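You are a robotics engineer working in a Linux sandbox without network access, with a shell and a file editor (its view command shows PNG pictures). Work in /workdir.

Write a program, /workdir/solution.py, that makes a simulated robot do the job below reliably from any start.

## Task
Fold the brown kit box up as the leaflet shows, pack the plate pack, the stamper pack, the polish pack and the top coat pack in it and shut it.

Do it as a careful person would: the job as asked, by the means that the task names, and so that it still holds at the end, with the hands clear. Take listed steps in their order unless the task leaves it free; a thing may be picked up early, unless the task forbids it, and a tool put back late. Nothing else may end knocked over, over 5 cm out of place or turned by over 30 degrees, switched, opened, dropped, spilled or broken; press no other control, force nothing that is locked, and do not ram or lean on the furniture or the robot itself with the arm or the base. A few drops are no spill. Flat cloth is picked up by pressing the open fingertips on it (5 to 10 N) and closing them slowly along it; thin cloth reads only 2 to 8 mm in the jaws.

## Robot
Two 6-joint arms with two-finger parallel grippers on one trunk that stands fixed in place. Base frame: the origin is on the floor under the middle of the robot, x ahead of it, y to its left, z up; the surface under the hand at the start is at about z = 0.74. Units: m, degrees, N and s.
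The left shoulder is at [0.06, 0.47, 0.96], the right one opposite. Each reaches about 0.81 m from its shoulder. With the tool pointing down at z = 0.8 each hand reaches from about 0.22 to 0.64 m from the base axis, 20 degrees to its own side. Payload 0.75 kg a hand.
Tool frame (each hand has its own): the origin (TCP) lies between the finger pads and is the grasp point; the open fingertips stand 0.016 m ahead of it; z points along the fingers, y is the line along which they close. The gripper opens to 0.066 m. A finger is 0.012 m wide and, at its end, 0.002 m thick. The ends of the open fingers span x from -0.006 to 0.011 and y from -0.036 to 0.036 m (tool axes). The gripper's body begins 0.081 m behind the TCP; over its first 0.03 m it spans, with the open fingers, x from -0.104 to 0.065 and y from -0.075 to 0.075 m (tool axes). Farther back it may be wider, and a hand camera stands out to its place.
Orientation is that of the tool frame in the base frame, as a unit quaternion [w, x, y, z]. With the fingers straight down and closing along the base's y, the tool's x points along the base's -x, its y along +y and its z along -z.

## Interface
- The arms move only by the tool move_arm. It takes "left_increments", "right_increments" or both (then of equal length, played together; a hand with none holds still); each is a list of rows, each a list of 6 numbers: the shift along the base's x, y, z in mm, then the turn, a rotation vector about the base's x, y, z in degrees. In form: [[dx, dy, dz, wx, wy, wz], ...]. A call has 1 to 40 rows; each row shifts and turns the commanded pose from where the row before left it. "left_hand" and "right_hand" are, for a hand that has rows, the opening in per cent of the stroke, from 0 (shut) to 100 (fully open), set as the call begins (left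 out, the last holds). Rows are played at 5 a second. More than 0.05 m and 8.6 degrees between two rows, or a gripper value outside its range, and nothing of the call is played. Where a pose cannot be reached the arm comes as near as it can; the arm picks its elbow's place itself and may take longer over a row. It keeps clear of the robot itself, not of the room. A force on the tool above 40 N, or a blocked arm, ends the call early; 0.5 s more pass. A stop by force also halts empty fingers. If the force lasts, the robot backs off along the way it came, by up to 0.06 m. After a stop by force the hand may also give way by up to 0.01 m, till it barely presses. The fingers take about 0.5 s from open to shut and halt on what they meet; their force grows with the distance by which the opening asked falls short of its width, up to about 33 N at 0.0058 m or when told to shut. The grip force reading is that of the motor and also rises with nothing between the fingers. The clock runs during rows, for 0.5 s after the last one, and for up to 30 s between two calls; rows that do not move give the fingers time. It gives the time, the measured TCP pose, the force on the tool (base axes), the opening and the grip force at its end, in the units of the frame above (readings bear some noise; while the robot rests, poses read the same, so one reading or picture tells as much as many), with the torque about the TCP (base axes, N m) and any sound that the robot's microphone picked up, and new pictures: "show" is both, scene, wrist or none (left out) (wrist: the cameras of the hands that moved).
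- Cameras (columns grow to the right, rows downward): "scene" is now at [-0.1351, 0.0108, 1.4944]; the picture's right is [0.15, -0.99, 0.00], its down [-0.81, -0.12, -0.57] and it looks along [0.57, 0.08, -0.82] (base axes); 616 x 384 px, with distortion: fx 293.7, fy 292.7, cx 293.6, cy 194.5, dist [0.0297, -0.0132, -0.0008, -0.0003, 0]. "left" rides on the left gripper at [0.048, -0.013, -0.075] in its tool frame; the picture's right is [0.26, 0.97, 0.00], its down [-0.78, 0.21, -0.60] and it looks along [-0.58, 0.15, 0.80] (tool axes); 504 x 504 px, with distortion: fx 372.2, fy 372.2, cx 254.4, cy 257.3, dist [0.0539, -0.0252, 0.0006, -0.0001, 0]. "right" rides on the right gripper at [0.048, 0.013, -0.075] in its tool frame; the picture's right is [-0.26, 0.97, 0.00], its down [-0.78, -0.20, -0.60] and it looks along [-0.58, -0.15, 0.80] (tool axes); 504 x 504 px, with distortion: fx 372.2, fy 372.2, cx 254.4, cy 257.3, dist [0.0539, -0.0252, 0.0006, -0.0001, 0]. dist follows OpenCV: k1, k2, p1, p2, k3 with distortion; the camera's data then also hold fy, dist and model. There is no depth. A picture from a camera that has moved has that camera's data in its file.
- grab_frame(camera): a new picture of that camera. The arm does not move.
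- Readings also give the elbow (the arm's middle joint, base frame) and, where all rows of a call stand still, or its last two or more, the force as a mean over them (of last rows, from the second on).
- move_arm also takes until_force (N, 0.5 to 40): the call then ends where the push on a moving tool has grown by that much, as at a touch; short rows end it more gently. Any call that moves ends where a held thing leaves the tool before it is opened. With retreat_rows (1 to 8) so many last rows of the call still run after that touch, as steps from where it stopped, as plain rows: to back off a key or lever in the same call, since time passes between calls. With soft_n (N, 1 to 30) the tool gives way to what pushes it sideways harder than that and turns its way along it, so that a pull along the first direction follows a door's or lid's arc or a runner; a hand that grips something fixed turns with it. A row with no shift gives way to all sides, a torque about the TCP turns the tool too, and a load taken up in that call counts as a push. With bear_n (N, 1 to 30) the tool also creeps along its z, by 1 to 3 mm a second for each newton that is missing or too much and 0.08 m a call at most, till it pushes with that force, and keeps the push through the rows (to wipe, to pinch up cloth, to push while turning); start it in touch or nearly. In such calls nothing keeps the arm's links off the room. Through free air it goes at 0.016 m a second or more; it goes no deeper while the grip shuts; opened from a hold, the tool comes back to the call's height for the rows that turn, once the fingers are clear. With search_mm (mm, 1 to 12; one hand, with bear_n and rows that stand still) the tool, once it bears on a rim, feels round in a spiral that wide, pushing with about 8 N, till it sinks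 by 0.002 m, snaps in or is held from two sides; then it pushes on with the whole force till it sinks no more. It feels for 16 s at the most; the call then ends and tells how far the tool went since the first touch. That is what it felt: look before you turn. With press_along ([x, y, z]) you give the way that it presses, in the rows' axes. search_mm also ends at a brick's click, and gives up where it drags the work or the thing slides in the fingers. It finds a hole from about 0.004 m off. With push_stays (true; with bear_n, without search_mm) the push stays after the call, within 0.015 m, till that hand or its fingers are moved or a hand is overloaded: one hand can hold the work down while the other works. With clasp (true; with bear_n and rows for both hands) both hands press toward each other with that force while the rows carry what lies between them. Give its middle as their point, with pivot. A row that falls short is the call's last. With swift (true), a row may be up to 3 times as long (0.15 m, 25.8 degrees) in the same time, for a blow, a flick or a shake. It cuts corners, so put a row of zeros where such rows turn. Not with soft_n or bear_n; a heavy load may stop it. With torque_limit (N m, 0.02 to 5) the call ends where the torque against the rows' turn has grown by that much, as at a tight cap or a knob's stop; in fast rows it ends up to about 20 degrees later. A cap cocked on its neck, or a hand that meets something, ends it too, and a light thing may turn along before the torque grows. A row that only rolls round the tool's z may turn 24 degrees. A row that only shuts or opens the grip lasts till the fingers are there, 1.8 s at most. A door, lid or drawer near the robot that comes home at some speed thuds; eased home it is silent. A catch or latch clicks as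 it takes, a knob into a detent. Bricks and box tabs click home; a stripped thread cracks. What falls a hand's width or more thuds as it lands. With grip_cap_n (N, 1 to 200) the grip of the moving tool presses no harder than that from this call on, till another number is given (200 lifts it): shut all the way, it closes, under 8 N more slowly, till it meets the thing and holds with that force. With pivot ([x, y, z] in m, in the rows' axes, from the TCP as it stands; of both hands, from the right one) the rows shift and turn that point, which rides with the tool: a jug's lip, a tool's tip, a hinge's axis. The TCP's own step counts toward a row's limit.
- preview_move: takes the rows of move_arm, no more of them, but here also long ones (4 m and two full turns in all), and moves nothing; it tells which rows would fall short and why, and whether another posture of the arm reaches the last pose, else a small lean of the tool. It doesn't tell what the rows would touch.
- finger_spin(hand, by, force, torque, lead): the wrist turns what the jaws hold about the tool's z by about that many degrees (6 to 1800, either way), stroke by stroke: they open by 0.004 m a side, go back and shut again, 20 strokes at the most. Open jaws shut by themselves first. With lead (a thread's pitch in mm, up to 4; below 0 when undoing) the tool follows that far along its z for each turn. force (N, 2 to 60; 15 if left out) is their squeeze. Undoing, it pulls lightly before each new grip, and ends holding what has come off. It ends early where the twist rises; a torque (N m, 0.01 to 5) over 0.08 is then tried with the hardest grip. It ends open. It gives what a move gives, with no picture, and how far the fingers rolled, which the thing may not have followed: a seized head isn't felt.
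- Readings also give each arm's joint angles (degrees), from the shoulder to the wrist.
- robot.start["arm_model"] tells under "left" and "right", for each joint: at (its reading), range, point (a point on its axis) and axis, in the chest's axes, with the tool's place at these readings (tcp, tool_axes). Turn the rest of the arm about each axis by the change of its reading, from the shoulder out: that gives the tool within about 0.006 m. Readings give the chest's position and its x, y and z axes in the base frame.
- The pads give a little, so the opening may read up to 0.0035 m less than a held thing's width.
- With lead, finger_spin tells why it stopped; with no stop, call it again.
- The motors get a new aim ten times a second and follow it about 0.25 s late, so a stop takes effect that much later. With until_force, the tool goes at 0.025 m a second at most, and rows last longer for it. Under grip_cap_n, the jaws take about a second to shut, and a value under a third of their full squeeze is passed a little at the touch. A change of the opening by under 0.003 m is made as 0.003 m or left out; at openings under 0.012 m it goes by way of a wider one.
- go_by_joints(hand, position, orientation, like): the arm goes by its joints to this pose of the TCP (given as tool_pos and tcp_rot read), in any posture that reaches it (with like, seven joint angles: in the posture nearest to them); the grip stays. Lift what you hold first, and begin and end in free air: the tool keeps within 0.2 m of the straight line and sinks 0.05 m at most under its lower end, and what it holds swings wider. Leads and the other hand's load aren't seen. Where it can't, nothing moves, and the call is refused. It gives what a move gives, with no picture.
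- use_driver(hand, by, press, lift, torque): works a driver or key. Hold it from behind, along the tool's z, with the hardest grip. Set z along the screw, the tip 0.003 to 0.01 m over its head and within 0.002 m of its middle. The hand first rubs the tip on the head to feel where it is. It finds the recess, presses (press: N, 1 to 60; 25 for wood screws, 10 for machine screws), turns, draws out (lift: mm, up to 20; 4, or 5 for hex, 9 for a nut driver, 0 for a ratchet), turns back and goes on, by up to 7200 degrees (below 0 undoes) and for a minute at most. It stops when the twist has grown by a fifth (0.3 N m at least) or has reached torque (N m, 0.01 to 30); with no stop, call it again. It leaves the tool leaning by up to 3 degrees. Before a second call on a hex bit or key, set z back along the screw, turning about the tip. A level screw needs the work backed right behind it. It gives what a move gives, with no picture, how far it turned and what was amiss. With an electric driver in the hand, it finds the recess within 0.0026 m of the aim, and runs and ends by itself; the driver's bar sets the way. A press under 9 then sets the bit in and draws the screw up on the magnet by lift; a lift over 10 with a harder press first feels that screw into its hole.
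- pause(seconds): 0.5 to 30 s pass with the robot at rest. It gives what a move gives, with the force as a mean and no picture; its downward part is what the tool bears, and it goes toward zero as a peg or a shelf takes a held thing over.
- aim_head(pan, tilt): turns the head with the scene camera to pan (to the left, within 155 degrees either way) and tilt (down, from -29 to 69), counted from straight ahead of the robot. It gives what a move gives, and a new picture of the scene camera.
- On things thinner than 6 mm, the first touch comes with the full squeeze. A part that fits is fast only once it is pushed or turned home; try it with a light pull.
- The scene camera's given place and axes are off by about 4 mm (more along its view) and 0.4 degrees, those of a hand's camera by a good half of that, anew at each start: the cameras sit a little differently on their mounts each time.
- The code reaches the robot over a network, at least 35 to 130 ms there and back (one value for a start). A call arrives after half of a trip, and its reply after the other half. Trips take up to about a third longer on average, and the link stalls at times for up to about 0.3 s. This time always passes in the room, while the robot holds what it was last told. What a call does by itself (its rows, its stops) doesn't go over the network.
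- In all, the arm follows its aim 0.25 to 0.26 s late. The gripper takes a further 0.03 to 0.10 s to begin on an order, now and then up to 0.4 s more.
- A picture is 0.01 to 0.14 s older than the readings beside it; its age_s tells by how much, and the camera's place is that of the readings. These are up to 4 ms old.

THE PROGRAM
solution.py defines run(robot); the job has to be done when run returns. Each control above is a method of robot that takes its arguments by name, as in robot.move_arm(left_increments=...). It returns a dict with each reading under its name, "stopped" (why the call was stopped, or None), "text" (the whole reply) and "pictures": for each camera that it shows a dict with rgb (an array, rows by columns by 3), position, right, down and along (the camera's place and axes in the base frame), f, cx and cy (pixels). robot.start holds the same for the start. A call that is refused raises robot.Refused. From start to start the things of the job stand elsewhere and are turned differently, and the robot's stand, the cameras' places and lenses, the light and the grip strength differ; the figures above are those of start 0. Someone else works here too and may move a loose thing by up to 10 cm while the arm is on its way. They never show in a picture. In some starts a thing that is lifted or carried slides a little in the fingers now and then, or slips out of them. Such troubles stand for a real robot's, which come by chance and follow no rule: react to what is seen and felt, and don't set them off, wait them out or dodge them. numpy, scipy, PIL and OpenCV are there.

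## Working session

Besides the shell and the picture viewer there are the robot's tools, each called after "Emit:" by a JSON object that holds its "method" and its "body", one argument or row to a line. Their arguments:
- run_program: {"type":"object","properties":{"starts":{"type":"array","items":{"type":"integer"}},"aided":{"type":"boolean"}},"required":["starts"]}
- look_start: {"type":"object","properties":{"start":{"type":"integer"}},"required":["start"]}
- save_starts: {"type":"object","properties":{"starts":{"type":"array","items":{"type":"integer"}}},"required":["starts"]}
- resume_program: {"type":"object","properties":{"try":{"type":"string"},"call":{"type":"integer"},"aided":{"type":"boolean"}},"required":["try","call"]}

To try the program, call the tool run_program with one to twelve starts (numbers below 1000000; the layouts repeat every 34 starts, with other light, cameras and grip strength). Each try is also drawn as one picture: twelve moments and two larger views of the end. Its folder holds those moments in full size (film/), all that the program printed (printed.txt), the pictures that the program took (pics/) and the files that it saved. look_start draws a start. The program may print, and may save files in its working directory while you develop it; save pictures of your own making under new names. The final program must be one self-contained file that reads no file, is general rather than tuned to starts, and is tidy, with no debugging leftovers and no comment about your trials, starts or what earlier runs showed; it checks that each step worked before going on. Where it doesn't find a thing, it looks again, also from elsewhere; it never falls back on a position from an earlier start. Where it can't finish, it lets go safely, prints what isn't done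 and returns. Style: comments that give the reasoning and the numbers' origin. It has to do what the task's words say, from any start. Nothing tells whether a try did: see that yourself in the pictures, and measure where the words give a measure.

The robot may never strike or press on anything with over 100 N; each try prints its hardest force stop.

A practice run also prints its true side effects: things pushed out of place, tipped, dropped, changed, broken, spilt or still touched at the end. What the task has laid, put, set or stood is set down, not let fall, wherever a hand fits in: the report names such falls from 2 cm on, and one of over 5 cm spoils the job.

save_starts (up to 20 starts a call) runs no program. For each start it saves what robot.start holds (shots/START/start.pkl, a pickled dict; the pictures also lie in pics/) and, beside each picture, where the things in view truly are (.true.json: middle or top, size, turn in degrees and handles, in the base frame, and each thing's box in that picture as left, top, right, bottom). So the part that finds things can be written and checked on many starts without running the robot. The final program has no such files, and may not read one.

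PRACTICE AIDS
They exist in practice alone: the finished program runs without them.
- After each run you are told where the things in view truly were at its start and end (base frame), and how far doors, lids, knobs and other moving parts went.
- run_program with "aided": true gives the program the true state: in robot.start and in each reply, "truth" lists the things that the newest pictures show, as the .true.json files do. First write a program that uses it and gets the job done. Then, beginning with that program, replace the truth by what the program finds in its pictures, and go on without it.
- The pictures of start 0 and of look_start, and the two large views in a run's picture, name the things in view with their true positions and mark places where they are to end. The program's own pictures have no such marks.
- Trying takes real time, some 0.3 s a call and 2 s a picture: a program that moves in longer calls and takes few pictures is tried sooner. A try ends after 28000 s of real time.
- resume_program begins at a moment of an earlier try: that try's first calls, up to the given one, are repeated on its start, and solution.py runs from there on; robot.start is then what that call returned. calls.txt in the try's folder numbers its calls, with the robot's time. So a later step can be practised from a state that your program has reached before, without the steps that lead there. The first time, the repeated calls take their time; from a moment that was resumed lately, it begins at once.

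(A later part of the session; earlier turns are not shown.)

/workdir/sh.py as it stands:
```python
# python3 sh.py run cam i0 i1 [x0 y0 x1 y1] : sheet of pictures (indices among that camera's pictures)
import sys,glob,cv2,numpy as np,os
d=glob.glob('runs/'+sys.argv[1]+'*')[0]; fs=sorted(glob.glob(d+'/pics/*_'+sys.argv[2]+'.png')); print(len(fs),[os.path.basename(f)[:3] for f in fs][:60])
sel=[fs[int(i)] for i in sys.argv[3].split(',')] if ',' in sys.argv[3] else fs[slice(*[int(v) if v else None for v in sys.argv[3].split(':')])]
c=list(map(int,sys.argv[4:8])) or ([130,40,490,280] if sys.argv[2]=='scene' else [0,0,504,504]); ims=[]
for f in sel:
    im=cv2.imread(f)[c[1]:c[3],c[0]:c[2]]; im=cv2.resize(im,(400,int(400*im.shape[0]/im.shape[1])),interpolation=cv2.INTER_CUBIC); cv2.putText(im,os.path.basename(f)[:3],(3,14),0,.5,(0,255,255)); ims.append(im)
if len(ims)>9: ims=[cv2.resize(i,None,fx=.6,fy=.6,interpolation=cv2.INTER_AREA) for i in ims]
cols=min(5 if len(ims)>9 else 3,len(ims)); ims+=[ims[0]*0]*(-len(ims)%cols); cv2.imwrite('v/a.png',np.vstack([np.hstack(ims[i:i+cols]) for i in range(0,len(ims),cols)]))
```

```bash
cd /workdir; cat > e.sh <<'EOF'
# sh e.sh : troubles and step times of the newest batch
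for d in $(find runs -mindepth 1 -maxdepth 1 -newer solution.py | sort); do echo "== $d $(grep SAVE $d/out.txt | awk '{printf "%s:%s ",substr($4,1,1) substr($4,index($4,"_")+1,1),$2}')"; grep -E -B${1:-0} 'STUCK|Stopped|moved\?|limit' $d/out.txt | cut -c1-150; grep -v '^$' $d/printed.txt | tail -3 | cut -c1-200; done
EOF
sh e.sh 1
```

```text
== runs/067_start0 fb:38s ct:153s ss:191s fs:260s ns:353s fe:446s fw:658s be:770s bw:938s nw:1002s fw:1063s ff:1107s pa:1316s ss:1434s 
377 to 160 f-2.0 front=79/87 top=42/98 inner=0/-4 fs=82/91 ffe=90/129 ns=82/92 nfe=90/146 | 416 -96 1 / 406 -100 1
    378 stopped in row 3 (right hand): the force on the tool passed its limit at 40 N (the readings are from after the stop); the commanded pose is no
STUCK the arm fell short (stopped in row 3 (right hand): the force on the tool passed its limit at 40 N (the readings are from after the stop); the co
== runs/067_start11 fb:38s ct:188s ss:226s fs:299s ns:388s fe:488s fw:615s 
    gap 0.0
STUCK the far back ear slipped out of the fingers
--
    gap 0.0
STUCK the far back ear slipped out of the fingers
--
    gap 0.0
STUCK the far back ear slipped out of the fingers
600 stuck lid=0/-1? | 419 6 -12 / 397 2 -12
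Stopped, since the far back ear slipped out of the fingers. Not done: the back ears, the back wall, the near wing, the far wing, the flap, packing, sh
== runs/067_start14 fb:38s ct:170s ss:208s fs:275s ns:359s fe:461s 
465 wiped 1.0 top=42/-7 inner=0/1
STUCK the tabs did not click home
--
574 wiped 5.0  | 429 96 -2 / 415 80 0
STUCK the tabs did not click home
--
672 wiped 2.7 front=69/82 inner=0/2
STUCK the tabs did not click home
677 stuck front=69/53 top=42/6 inner=0/9
Stopped, since the tabs did not click home. Not done: the front wall, the back ears, the back wall, the near wing, the far wing, the flap, packing, sh
== runs/067_start2 fb:40s ct:192s ss:235s fs:304s ns:394s fe:501s 
460 wiped 5.3 top=42/68 inner=0/112 | 431 97 -2 / 418 96 -1
STUCK the tabs did not click home
--
559 wiped 5.0 top=42/67 inner=0/114
STUCK the tabs did not click home
--
654 wiped 5.3 top=42/67 inner=0/113 | 435 100 -1 / 419 97 -1
STUCK the tabs did not click home
659 stuck front=83/52 top=42/37 inner=0/71 ns=82/85
Stopped, since the tabs did not click home. Not done: the front wall, the back ears, the back wall, the near wing, the far wing, the flap, packing, sh
== runs/067_start20 fb:39s ct:206s ss:245s fs:315s ns:402s fe:495s fw:818s be:935s bw:1264s nw:1323s fw:1432s ff:1477s pa:1687s ss:1876s 
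364 held front=0/17 top=0/51 inner=0/20 | 417 -95 0 / 412 -91 1
    370 stopped in row 1 (left hand): the force on the tool passed its limit at 40 N (the readings are from after the stop); the commanded pose is now
STUCK the arm fell short (stopped in row 1 (left hand): the force on the tool passed its limit at 40 N (the readings are from after the stop); the com
--
    475 right hand out of reach, approached as far as the arm can: row 1 (row 1: the arm can't take that pose from this posture; short by 0.0 m and 3.
STUCK the arm fell short (out of reach)
--
1219 measured lid back=90? lid=83/92? flap=88/126? | 362 -9 1 / 356 -10 1
STUCK the lid sprang open again
== runs/067_start24 fb:38s ct:193s ss:232s fs:295s ns:375s fe:465s 
383 to 160 f-2.0 front=85/91 top=42/20 inner=0/102 ffe=90/95 ns=82/92 nfe=90/102
    384 stopped in row 4 (left hand): the force on the tool passed its limit at 40 N (the readings are from after the stop); the commanded pose is now
STUCK the arm fell short (stopped in row 4 (left hand): the force on the tool passed its limit at 40 N (the readings are from after the stop); the com
--
483 wiped 5.3 top=42/73 inner=0/108
STUCK the tabs did not click home
--
581 wiped 5.3 top=42/73 inner=0/108 | 425 99 -2 / 414 96 -1
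STUCK the tabs did not click home
586 stuck front=83/52 top=42/40 inner=0/69 fs=82/86 ns=82/84 nfe=90/87
Stopped, since the tabs did not click home. Not done: the front wall, the back ears, the back wall, the near wing, the far wing, the flap, packing, sh
== runs/067_start31 fb:39s ct:195s ss:233s fs:301s ns:387s fe:484s 
367 held front=0/20 top=0/48 inner=0/20
    373 stopped in row 1 (right hand): the force on the tool passed its limit at 40 N (the readings are from after the stop); the commanded pose is no
STUCK the arm fell short (stopped in row 1 (right hand): the force on the tool passed its limit at 40 N (the readings are from after the stop); the co
--
488 wiped 5.6 
STUCK the tabs did not click home
--
582 wiped 5.6  | 421 94 -0 / 411 96 1
STUCK the tabs did not click home
587 stuck  | 421 94 -0 / 411 97 1
Stopped, since the tabs did not click home. Not done: the front wall, the back ears, the back wall, the near wing, the far wing, the flap, packing, sh
== runs/067_start7 fb:38s ct:154s ss:192s fs:300s ns:385s fe:483s fw:686s be:802s bw:1013s nw:1084s fw:1152s ff:1189s pa:1402s ss:1651s 
369 held front=0/22 top=0/44 inner=0/22 | 424 96 -1 / 418 90 -1
    375 stopped in row 1 (right hand): the force on the tool passed its limit at 40 N (the readings are from after the stop); the commanded pose is no
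STUCK the arm fell short (stopped in row 1 (right hand): the force on the tool passed its limit at 40 N (the readings are from after the stop); the co
--
1043 measured lid back=90/85 lid=48/63? flap=88/117? nw=91/90? | 361 5 -0 / 352 -35 1
STUCK the lid sprang open again
--
1080 measured lid lid=57/64? flap=88/72? | 365 -29 1 / 354 -29 1
STUCK the lid sprang open again
```

```bash
cd /workdir && for s in 0 11 14 2 20 24 31 7; do echo "== $s"; awk '/SAVE near_side/{p=1;next} p{print} /SAVE front_wall|STUCK/{if(p) exit}' runs/067_start$s/out.txt | sed 's/ | .*//' | grep -v 'left the tool' | cut -c1-100 | head -13; done
```

```text
== 0
280 ear fs=82/84 ffe=90
297 ear nfe=90/86
299 446s SAVE front_ears 
326 pried front=0/20 top=0/12 inner=0/11
337 pinched front=0/14 top=0/15 inner=0/24
341 held front=0/14 top=0/54 inner=0/20
350 measured front front=79/77 top=42/29 inner=0/12 ns=82/79
377 to 160 f-2.0 front=79/87 top=42/98 inner=0/-4 fs=82/91 ffe=90/129 ns=82/92 nfe=90/146
    378 stopped in row 3 (right hand): the force on the tool passed its limit at 40 N (the readings 
STUCK the arm fell short (stopped in row 3 (right hand): the force on the tool passed its limit at 4
== 11
320 ear fs=82 ffe=90/91
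335 ear ns=82/83 nfe=90/87
337 488s SAVE front_ears 
366 pried front=0/22 top=0/11 inner=0/10
374 pinched front=0/15 top=0/15 inner=0/22
378 held front=0/18 top=0/52 inner=0/18
387 measured front front=83/79 top=42/27 inner=0/10
409 to 160 f-1.4 front=83/90 top=42/102 inner=0/58 fs=82/90 ns=82/90 nfe=90
414 wiped 10.3 front=83/90 top=42/73 inner=0/106
420 wiped 5.7 top=42/76
426 wiped 5.7 
432 wiped 5.1 top=42/88 inner=0/93
    433 heard: click, click
== 14
306 ear fs=82/86 ffe=90
321 ear nfe=90/88
323 461s SAVE front_ears 
363 pried front=0/21 top=0/12 inner=0/11
371 pinched front=0/13 top=0/15 inner=0/22
375 held front=0/22 top=0/45 inner=0/20
384 measured front front=74/73 top=42/23 inner=0/10 back=0/2 fs=82/71 ns=82/77
418 to 160 f0.6 front=74/85 top=42/14 inner=0/7 back=0
423 wiped 1.3 top=42/-1 inner=0/4
429 wiped 1.0 front=74/88 top=42/2
435 wiped 1.0 
441 wiped 1.0 top=42/-6 inner=0 nfe=90/89
447 wiped 1.0 top=42/-8 inner=0/2
== 2
314 ear fs=82/83 ffe=90/91
329 ear nfe=90/88
331 501s SAVE front_ears 
370 pried front=0/18 top=0/12 inner=0/12
381 pinched front=0/12 top=0/14 inner=0/24
385 held front=0/16 top=0/51 inner=0/21
394 measured front front=83/78 top=42/26 inner=0/11 ns=82/72
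413 to 160 f-2.0 front=83/91 top=42/24 inner=0/113 fs=82/88 ffe=90/93 ns=82/92 nfe=90/96
418 wiped 5.5 top=42/66 ffe=90 ns=82/89 nfe=90
424 wiped 5.5 top=42/65 inner=0/115
430 wiped 5.5 
436 wiped 5.3 top=42/68 inner=0/112
442 wiped 5.5 
== 20
314 ear fs=82/84 ffe=90
325 ear nfe=90/84
327 495s SAVE front_ears 
352 pried front=0/18 top=0/12 inner=0/12
360 pinched front=0/16 inner=0/22
364 held front=0/17 top=0/51 inner=0/20
    370 stopped in row 1 (left hand): the force on the tool passed its limit at 40 N (the readings a
STUCK the arm fell short (stopped in row 1 (left hand): the force on the tool passed its limit at 40
== 24
298 ear ffe=90
310 ear nfe=90/88
312 465s SAVE front_ears 
341 pried front=0/24 top=0/12 inner=0/11
349 pinched front=0/18 top=0/14 inner=0/21
353 held front=0/24 top=0/46 inner=0/18
362 measured front front=85/83 top=42/24 inner=0/10 ns=82/72
383 to 160 f-2.0 front=85/91 top=42/20 inner=0/102 ffe=90/95 ns=82/92 nfe=90/102
    384 stopped in row 4 (left hand): the force on the tool passed its limit at 40 N (the readings a
STUCK the arm fell short (stopped in row 4 (left hand): the force on the tool passed its limit at 40
== 31
309 ear ffe=90/91
323 ear nfe=90/87
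325 484s SAVE front_ears 
352 pried front=0/26 top=0/11 inner=0/10
363 pinched front=0/15 top=0/14 inner=0/23
367 held front=0/20 top=0/48 inner=0/20
    373 stopped in row 1 (right hand): the force on the tool passed its limit at 40 N (the readings 
STUCK the arm fell short (stopped in row 1 (right hand): the force on the tool passed its limit at 4
== 7
311 ear fs=82 ffe=90
323 ear nfe=90/85
325 483s SAVE front_ears 
354 pried front=0/20 top=0/11 inner=0/10
365 pinched front=0/14 top=0/14 inner=0/24
369 held front=0/22 top=0/44 inner=0/22
    375 stopped in row 1 (right hand): the force on the tool passed its limit at 40 N (the readings 
STUCK the arm fell short (stopped in row 1 (right hand): the force on the tool passed its limit at 4
```

```bash
cd /workdir && t(){ grep -E "^($2) " runs/067_start$1/trace.txt | sed -E "s/ gap[0-9.]+ [0-9.]+//g; s/ +/ /g" | cut -c1-230; echo; }; t 31 '33[3-6]|35[0-1]|36[3-9]|37[0-3]'; t 24 '38[0-4]'; t 0 '37[6-8]'
```

```text
334 494.3 l [432.2 309.4 790.2] g[-0.6 -1.5 -0.1] p[0. 0. 0.] f[ 0.3 -0.2 -0. ] F[1.2, 0.0, 3.7] r [419.3 23.7 744.4] g[-0.8 5.2 -1.9] p[ 0. 2. -25.7] f[ 1.4 -1.8 -1.1] F[1.4, 1.3, 29.9]
335 496.7 l [426.1 301.2 745.3] g[1. 0.7 0.7] p[0. 0. 0.] f[-0.4 0.5 0. ] F[-6.3, 4.4, 2.7] r [419.3 23.6 744.3] g[-0.8 5.3 -1.9] p[ 0. 2. -25.7] f[ 1.5 -2.2 -1.3] F[1.3, 2.3, 31.2]
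336 498.0 l [426. 301.8 739.9] g[ 1.2 0.1 -2.9] p[0. 0. 0.] f[ 0.9 -0.6 -0. ] F[-8.8, 4.3, 10.4] r [419.3 23.6 744.3] g[-0.8 5.3 -1.8] p[ 0. 2. -25.7] f[ 1.5 -2.2 -1.3] F[0.2, 2.1, 29.6]
350 511.4 l [429. 294.8 741.7] g[-2. 0.9 -0.3] p[-0.1 -2.3 0. ] f[ 0. -1.3 0.1] F[5.4, 6.7, -6.4] r [419.5 22.4 744.2] g[-1.1 6.5 -1.7] p[ 0. 2. -25.7] f[ 2.3 -1.8 -1.2] F[-1.0, -2.5, 31.3]
351 514.6 l [428.3 264.6 785.2] g[-1.7 14.5 -4.7] p[-0.1 -2.3 0. ] f[-0.7 -0.1 0. ] F[0.5, 1.4, -6.0] r [419.5 22.4 744.3] g[-1. 6.6 -1.8] p[ 0. 2. -25.7] f[ 2.3 -1.7 -1.1] F[-0.6, -1.6, 31.5]
364 528.4 l [424.6 249.9 765.4] g[1.3 5.2 0.1] p[0. 0. 0.] f[-0.9 0.5 -0.3] F[2.6, -5.1, 1.1] r [419.1 22.4 744.4] g[-0.7 6.5 -1.9] p[ 0.1 3.5 -25.7] f[ 0.2 -1.6 -0.9] F[-3.0, -7.2, 31.3]
365 531.9 l [424. 238.6 773.3] g[ 1.6 5.1 -1.6] p[-0.1 -4. 0. ] f[ 0.9 -1. 0. ] F[-8.9, 14.8, 5.6] r [419.3 22.3 744.2] g[-0.8 6.7 -1.7] p[ 0.1 3.5 -25.7] f[ 0.7 -2. -1.2] F[-1.5, -3.8, 31.8]
366 537.5 l [424.6 237.8 773.6] g[ 1.1 6. -1.9] p[-0.1 -4. 0. ] f[ 0.9 -1.2 0.1] F[-9.2, 13.0, 5.2] r [419.4 22. 744.1] g[-0.9 6.9 -1.6] p[ 0.1 3.5 -25.7] f[ 1. -2. -1.2] F[-1.7, -4.2, 33.1]
368 538.9 l [424.5 243.5 771.4] g[ 1.4 7.5 -1.1] p[0. 0. 0.] f[-0.4 0. 0. ] F[9.0, -8.6, -5.8] r [419.2 22.2 744.2] g[-0.7 6.7 -1.7] p[ 0.1 3.5 -25.7] f[ 1.1 -2.1 -1.3] F[-0.5, -2.6, 31.4]
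369 539.7 l [424.1 243.7 771.3] g[ 1.8 7.3 -1. ] p[0. 0. 0.] f[-1.1 0.3 -0.1] F[9.4, -8.5, -6.8] r [419.4 22.3 744.1] g[-0.9 6.7 -1.6] p[ 0. 0. -25.7] f[ 0.8 -4.2 -2.5] F[-1.1, 2.3, 31.5]
370 543.6 l [421.8 204.1 808.8] g[3. 3. 3.9] p[0. 0. 0.] f[-0.6 1.7 0.6] F[-9.5, 8.2, -1.6] r [419.4 22.3 744.8] g[-1. 6.6 -2.3] p[ 0. 0. -25.7] f[ 0.7 -3.8 -2.3] F[-0.6, 3.6, 31.6]
371 545.6 l [423.4 234.4 793.2] g[2.2 7.3 1.1] p[0. 0. 0.] f[-1.7 0.7 -0.1] F[11.3, -11.3, -8.3] r [419.4 22.5 745. ] g[-0.9 6.4 -2.5] p[ 0. 0. -25.7] f[ 0.6 -3.7 -2.2] F[-0.6, 2.2, 30.7]
372 548.0 l [423.2 234.4 793.4] g[2.5 7.3 1. ] p[0. 0. 0.] f[-1.7 0.8 -0.2] F[9.5, -10.7, -8.1] r [419.3 22.7 745. ] g[-0.8 6.2 -2.5] p[ 0. 0. -25.7] f[ 0.5 -3.7 -2.2] F[-0.8, 2.8, 30.5]
373 548.9 l [424.3 237.3 794.7] g[ 1.3 4.4 -0.4] p[0. 0. 0.] f[-0.8 0.7 -0.1] F[-1.8, 1.3, 1.7] r [419.3 22.8 745.3] g[-0.9 6.1 -2.8] p[ 0. 0. -25.7] f[ 0.7 -3.9 -2.3] F[1.8, 0.9, 1.4]

380 553.7 l [430.2 168.2 783.5] g[ -6.3 2.9 -12.6] p[ 0.1 1.2 -0. ] f[ 1.1 0.3 -0. ] F[-10.9, 7.2, 15.5] r [416.6 14.5 745.5] g[ 4.1 9.9 -1.8] p[ 0. 0. -25.6] f[-0.5 -3.9 -2.3] F[0.7, 4.4, 23.8]
381 555.2 l [430.4 169.5 783.2] g[ -6.4 4.8 -17.5] p[ 0.1 2. -0. ] f[2.7 0. 0. ] F[-9.6, 4.1, 20.1] r [416.6 14.5 745.5] g[ 4.1 9.9 -1.8] p[ 0. 0. -25.6] f[-0.5 -3.9 -2.3] F[0.9, 4.3, 24.6]
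382 556.2 l [430.7 171.7 782.8] g[ -6.5 6.4 -20.8] p[ 0.1 2. -0. ] f[ 2.7 -0.1 0. ] F[-13.2, 5.9, 24.3] r [416.7 14.5 745.5] g[ 4. 10. -1.8] p[ 0. 0. -25.6] f[-0.6 -3.8 -2.3] F[1.0, 4.3, 24.3]
384 557.6 l [430.4 172.7 777.8] g[ -6.3 4.7 -29.8] p[0. 0. 0.] f[ 6.3 -5.3 0.1] F[5.5, -4.2, 0.0] r [416.3 14.7 745.8] g[ 4.4 9.8 -2.2] p[ 0. 0. -25.6] f[-0.2 -3.6 -2.2] F[-3.4, -3.0, 2.5]

376 543.5 l [419. -14.8 743.8] g[ 1.4 -10.5 -1.9] p[ 0. 0. -26.] f[ 1.9 2.6 -1.5] F[-3.2, 1.4, 28.0] r [ 426. -170.2 793.1] g[ -9. -13.5 -31.1] p[ 0. -2. -0.] f[ 3. -0. 0.1] F[-13.7, -6.1, 35.0]
378 544.6 l [418.3 -14.9 744.6] g[ 2.2 -10.4 -2.7] p[ 0. 0. -26.] f[ 2.6 2.5 -1.5] F[2.1, -0.3, 2.1] r [ 425.3 -167.9 793.9] g[ -8.3 -14.9 -45.9] p[0. 0. 0.] f[7.1 6. 0.5] F[-2.9, -2.8, 2.1]
```

```bash
cd /workdir && sed -n '/SAVE front_wall/,$p' runs/067_start11/out.txt | cut -c1-130 | head; python3 sh.py 067_start11 scene -14:-5
```

```text
438 615s SAVE front_wall front=90 top=90/87 inner=90/92 fs=90 ns=90
    472 stopped in row 5 (right hand): the held thing left the tool; the commanded pose is now the measured one
    gap 0.0
STUCK the far back ear slipped out of the fingers
481 stuck lid=0/-4? fbe=0/68 | 433 4 -23 / 415 -5 -24
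    gap 0.0
STUCK the far back ear slipped out of the fingers
540 stuck fbe=0/103 | 422 3 -17 / 400 -5 -16 t1
    gap 0.0
STUCK the far back ear slipped out of the fingers
84 ['000', '002', '004', '007', '010', '015', '018', '021', '025', '026', '028', '029', '030', '031', '053', '066', '067', '068', '069', '087', '100', '101', '102', '103', '120', '131', '132', '133', '134', '152', '164', '165', '166', '167', '168', '169', '174', '180', '186', '191', '195', '201', '244', '250', '255', '259', '263', '309', '314', '319', '323', '327', '346', '362', '363', '394', '402', '406', '415', '437']
```

```bash
cd /workdir && sed -i "s/print(len(fs),\[os.path.basename(f)\[:3\] for f in fs\]\[:60\])/fs.sort(key=lambda f:int(os.path.basename(f).split('_')[0]))/" sh.py && t(){ grep -E "^($2) " runs/067_start$1/trace.txt | sed -E "s/ f\[[^]]*\]//g; s/ +/ /g" | cut -c1-230; echo; }; t 11 '45[5-9]|46[0-9]|47[0-9]'; python3 sh.py 067_start11 scene -17:-11
```

```text
455 641.1 l [466.2 84.1 869.8] g[0.8 0.7 0.2] p[0. 0. 0.] F[-12.7, 8.4, -1.1] gap65.6 0.1 r [ 269. -522.5 993.3] g[ 1. 2.5 -3.3] p[0. 0. 0.] F[3.8, -0.7, 0.9] gap65.9 0.1
456 642.5 l [464.9 85.4 807.8] g[ 2.1 -0.6 0.8] p[0. 0. 0.] F[1.6, -1.5, 3.6] gap65.6 0.0 r [ 268.9 -522.5 993.2] g[ 1.1 2.5 -3.2] p[0. 0. 0.] F[3.4, -1.4, 1.1] gap65.9 0.0
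457 644.1 l [467. 84.8 807.9] g[0. 0. 0.7] p[0. 0. 0.] F[0.8, -1.3, 3.4] gap65.6 0.1 r [ 268.9 -522.4 993.2] g[ 1.1 2.4 -3.2] p[0. 0. 0.] F[3.9, -2.2, 0.7] gap65.9 0.1
459 645.9 l [466.8 85.3 794. ] g[ 0.2 -0.5 -1.2] p[0. 0. 0.] F[1.5, -1.4, 5.5] gap65.6 0.1 r [ 268.8 -522.3 993.1] g[ 1.2 2.3 -3.1] p[0. 0. 0.] F[3.6, -1.4, 0.7] gap65.9 0.0
460 646.9 l [467.3 85. 793.9] g[-0.2 -0.2 -3.6] p[0. 0. 0.] F[-1.9, 0.0, 7.9] gap65.6 0.1 r [ 268.7 -522.3 993.1] g[ 1.3 2.3 -3.1] p[0. 0. 0.] F[3.2, -1.4, 1.0] gap65.9 0.0
461 648.1 l [472.1 96. 792.2] g[ -5.2 -11.3 -0. ] p[ -0. -0. -12.] F[-4.5, 2.6, 21.3] gap65.1 0.1 r [ 268.8 -522.3 993.1] g[ 1.3 2.3 -3.1] p[0. 0. 0.] F[3.0, -1.4, -0.2] gap65.9 0.0
462 649.2 l [473.4 97.7 791.7] g[ -6.6 -13.1 0.5] p[ -0. -0. -13.] F[-1.0, 0.5, 21.4] gap65.1 0.3 r [ 268.7 -522.4 993. ] g[ 1.4 2.4 -3. ] p[0. 0. 0.] F[1.2, -0.3, 0.9] gap65.9 0.0
463 650.0 l [472.6 96.1 792.3] g[ -5.8 -11.4 -0.1] p[ -0.5 -1.1 -13. ] F[3.5, 0.6, 22.0] gap65.1 0.0 r [ 268.7 -522.4 993. ] g[ 1.4 2.4 -3. ] p[0. 0. 0.] F[2.8, -1.2, 1.1] gap65.9 0.1
464 653.0 l [472.1 94.8 792.4] g[ -5.3 -10.1 -0.2] p[ -0.5 -1.1 -13. ] F[3.6, 0.6, 21.1] gap65.1 0.1 r [ 357.1 -174.2 873.5] g[ 1.8 -0.4 1.5] p[0. 0. 0.] F[-6.8, -7.0, 0.4] gap65.9 0.0
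465 654.0 l [472.1 94.7 792.4] g[ -5.2 -10.1 -0.2] p[ -0.5 -1.1 -13. ] F[3.4, 0.4, 21.4] gap65.1 0.1 r [ 358.7 -172.7 875. ] g[ 0.3 -2. 0. ] p[0. 0. 0.] F[-7.0, -7.1, -0.3] gap65.9 0.0
467 656.0 l [471.9 94.4 792.4] g[ -5.1 -10. -0.2] p[ -0.5 -1.1 -13. ] F[3.7, 0.2, 20.8] gap65.1 0.0 r [ 464.1 -158.2 824.2] g[-0.7 -0. 0.8] p[0. 0. 0.] F[-8.7, -5.4, 2.1] gap30.0 0.0
468 657.1 l [471.5 92.8 792.8] g[-4.7 -8.4 -0.6] p[ -0.5 -1.1 -13. ] F[2.6, -0.5, 20.1] gap65.1 0.2 r [ 463.2 -158.3 772.2] g[ 0.2 0.1 -0.2] p[0. 0. 0.] F[1.2, 1.5, 3.6] gap30.0 0.0
469 658.3 l [471.2 92.4 792.8] g[-4.4 -8. -0.6] p[ -0.5 -1.1 -13. ] F[2.9, -0.5, 21.3] gap65.3 0.0 r [ 462.3 -159.5 770.2] g[1.2 1.3 1.8] p[0. 0. 0.] F[-2.3, -1.8, 2.3] gap5.9 0.1
470 666.0 l [470.1 91.2 792.8] g[-3.2 -6.8 -0.6] p[ -0.5 -1.1 -13. ] F[1.0, -1.1, 19.7] gap65.3 0.0 r [466.7 -60. 767. ] g[16.6 -9.8 5. ] p[0. 0. 0.] F[-15.9, -11.1, 1.2] gap6.7 9.8
471 675.5 l [470.4 91.5 792.9] g[-3.6 -7. -0.6] p[ -0.5 -1.1 -13. ] F[1.8, -0.3, 20.5] gap65.1 0.1 r [468.4 -59.3 767. ] g[ 14.8 -10.5 5. ] p[0. 0. 0.] F[-11.9, -6.9, 0.6] gap7.0 10.1
472 677.5 l [470.1 91.8 792.8] g[-3.3 -7.3 -0.6] p[ -0.5 -1.1 -13. ] F[-3.4, 2.1, 0.6] gap65.6 0.2 r [457.8 -61.3 772.9] g[-17.1 -32.4 -0.9] p[0. 0. 0.] F[-4.7, -4.2, 0.4] gap4.1 1.0
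473 678.3 l [470. 92. 792.8] g[-3.2 -7.6 -0.6] p[ -0.5 -1.1 -13. ] F[0.8, -0.1, -1.8] gap65.6 0.1 r [457.8 -61.3 772.9] g[-17.1 -32.4 -0.9] p[0. 0. 0.] F[-4.4, -4.1, 0.0] gap4.1 1.8
474 679.1 l [470. 92.2 792.9] g[-3.2 -7.7 -0.7] p[ -0.5 -1.1 -13. ] F[0.2, -0.2, -3.2] gap65.6 0.2 r [457.3 -61.4 772.8] g[-16.6 -32.3 -0.8] p[0. 0. 0.] F[3.4, 3.4, -1.1] gap4.1 0.8
475 680.2 l [469.5 93.7 789. ] g[-2.6 -9.3 3.3] p[ -0.5 -1.1 -13. ] F[0.1, 2.7, 16.2] gap65.3 0.1 r [457.2 -69.3 771.6] g[-16.5 -24.4 0.4] p[0. 0. 0.] F[9.7, 10.7, -5.6] gap3.8 0.0
476 682.2 l [469.5 93.6 789. ] g[-2.6 -9.2 3.2] p[ -0.5 -1.1 -13. ] F[-0.8, 1.4, 18.1] gap65.3 0.1 r [438. -93.3 771.8] g[ 2.8 -0.4 0.2] p[0. 0. 0.] F[9.5, 9.6, -5.0] gap3.8 0.0
477 684.6 l [469.5 93.6 789. ] g[-2.6 -9.2 3.2] p[ -0.5 -1.1 -13. ] F[-1.0, 0.6, 18.5] gap65.3 0.1 r [438. -93.5 772.4] g[ 2.8 -0.2 -0.4] p[0. 0. 0.] F[9.3, 9.5, -5.1] gap0.0 21.3
478 687.0 l [469.5 93.6 788.9] g[-2.6 -9.2 3.3] p[ -0.5 -1.1 -13. ] F[-1.3, 2.2, 17.5] gap65.3 0.0 r [437.9 -93.5 772.5] g[ 2.8 -0.2 -0.5] p[0. 0. 0.] F[-2.7, -2.5, 0.0] gap30.0 0.0
479 688.0 l [469.5 93.6 788.9] g[-2.7 -9.1 3.4] p[ -0.5 -1.1 -13. ] F[-0.9, 1.6, 18.4] gap65.3 0.1 r [440.5 -91.5 785.8] g[ 0.2 -2.2 -1.8] p[0. 0. 0.] F[1.6, 1.6, -5.8] gap30.0 0.1
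```

View /workdir/v/a.png

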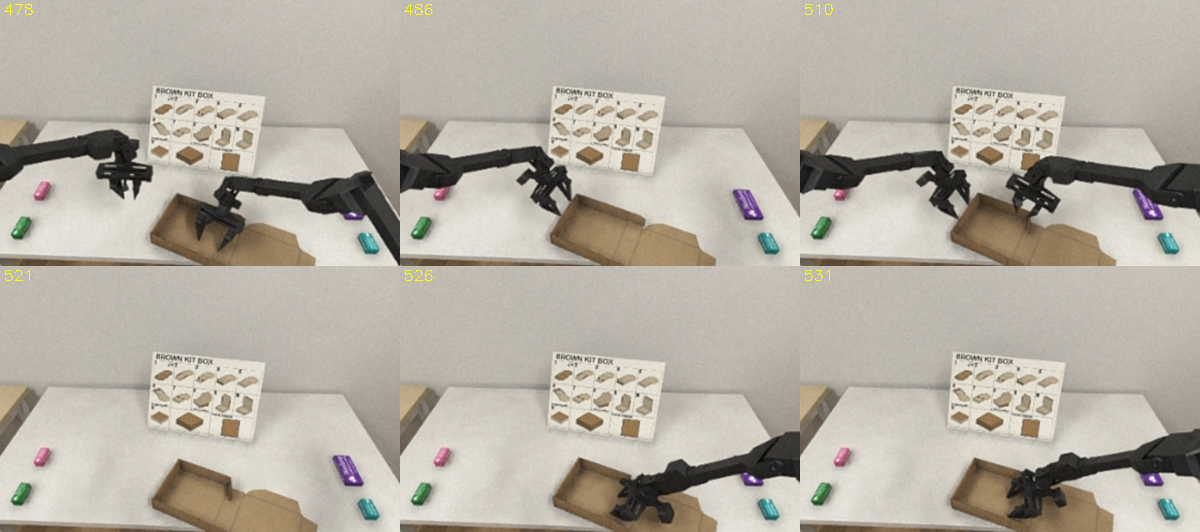

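```bash
cd /workdir && wc -l src/*.py && cat b.sh e.sh o.sh
```

```text
    91 src/1kin.py
   198 src/2mot.py
    79 src/3box.py
   326 src/4see.py
   328 src/5hand.py
   298 src/6fold.py
   221 src/7pack.py
    64 src/8truth.py
    15 src/9a.py
     4 src/9b.py
    21 src/9c.py
    38 src/9d.py
    43 src/e1.py
    46 src/e2.py
    52 src/e3.py
    53 src/e4.py
    21 src/e5.py
    32 src/kin0.py
    85 src/mot0.py
   234 src/old5hand.py
   170 src/old6fold.py
   264 src/old6fold2.py
    45 src/old7pack.py
    82 src/old8truth.py
    67 src/vis0.py
  2877 total
# sh b.sh main.py [state.pkl]
cat src/1kin.py src/2mot.py src/3box.py src/4see.py src/5hand.py src/6fold.py src/7pack.py src/8truth.py $1 > solution.py
if [ -n "$2" ]; then python3 -c "
import pickle,base64,zlib,sys
b=open('$2','rb').read(); print('BLOB=',base64.b64encode(zlib.compress(b)),file=open('solution.py','a')); print('resume at call',pickle.loads(b)['calls'])"; fi
python3 -m py_compile solution.py
# sh e.sh : troubles and step times of the newest batch
for d in $(find runs -mindepth 1 -maxdepth 1 -newer solution.py | sort); do echo "== $d $(grep SAVE $d/out.txt | awk '{printf "%s:%s ",substr($4,1,1) substr($4,index($4,"_")+1,1),$2}')"; grep -E -B${1:-0} 'STUCK|Stopped|moved\?|limit' $d/out.txt | cut -c1-150; grep -v '^$' $d/printed.txt | tail -3 | cut -c1-200; done
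# sh o.sh [lines] : last lines of each try of the newest batch (folders newer than solution.py)
for d in $(find runs -mindepth 1 -maxdepth 1 -newer solution.py | sort); do echo "== $d $(wc -l < $d/out.txt)"; tail -${1:-200} $d/out.txt | cut -c1-170; grep -v '^$' $d/printed.txt | tail -3 | cut -c1-200; done
```

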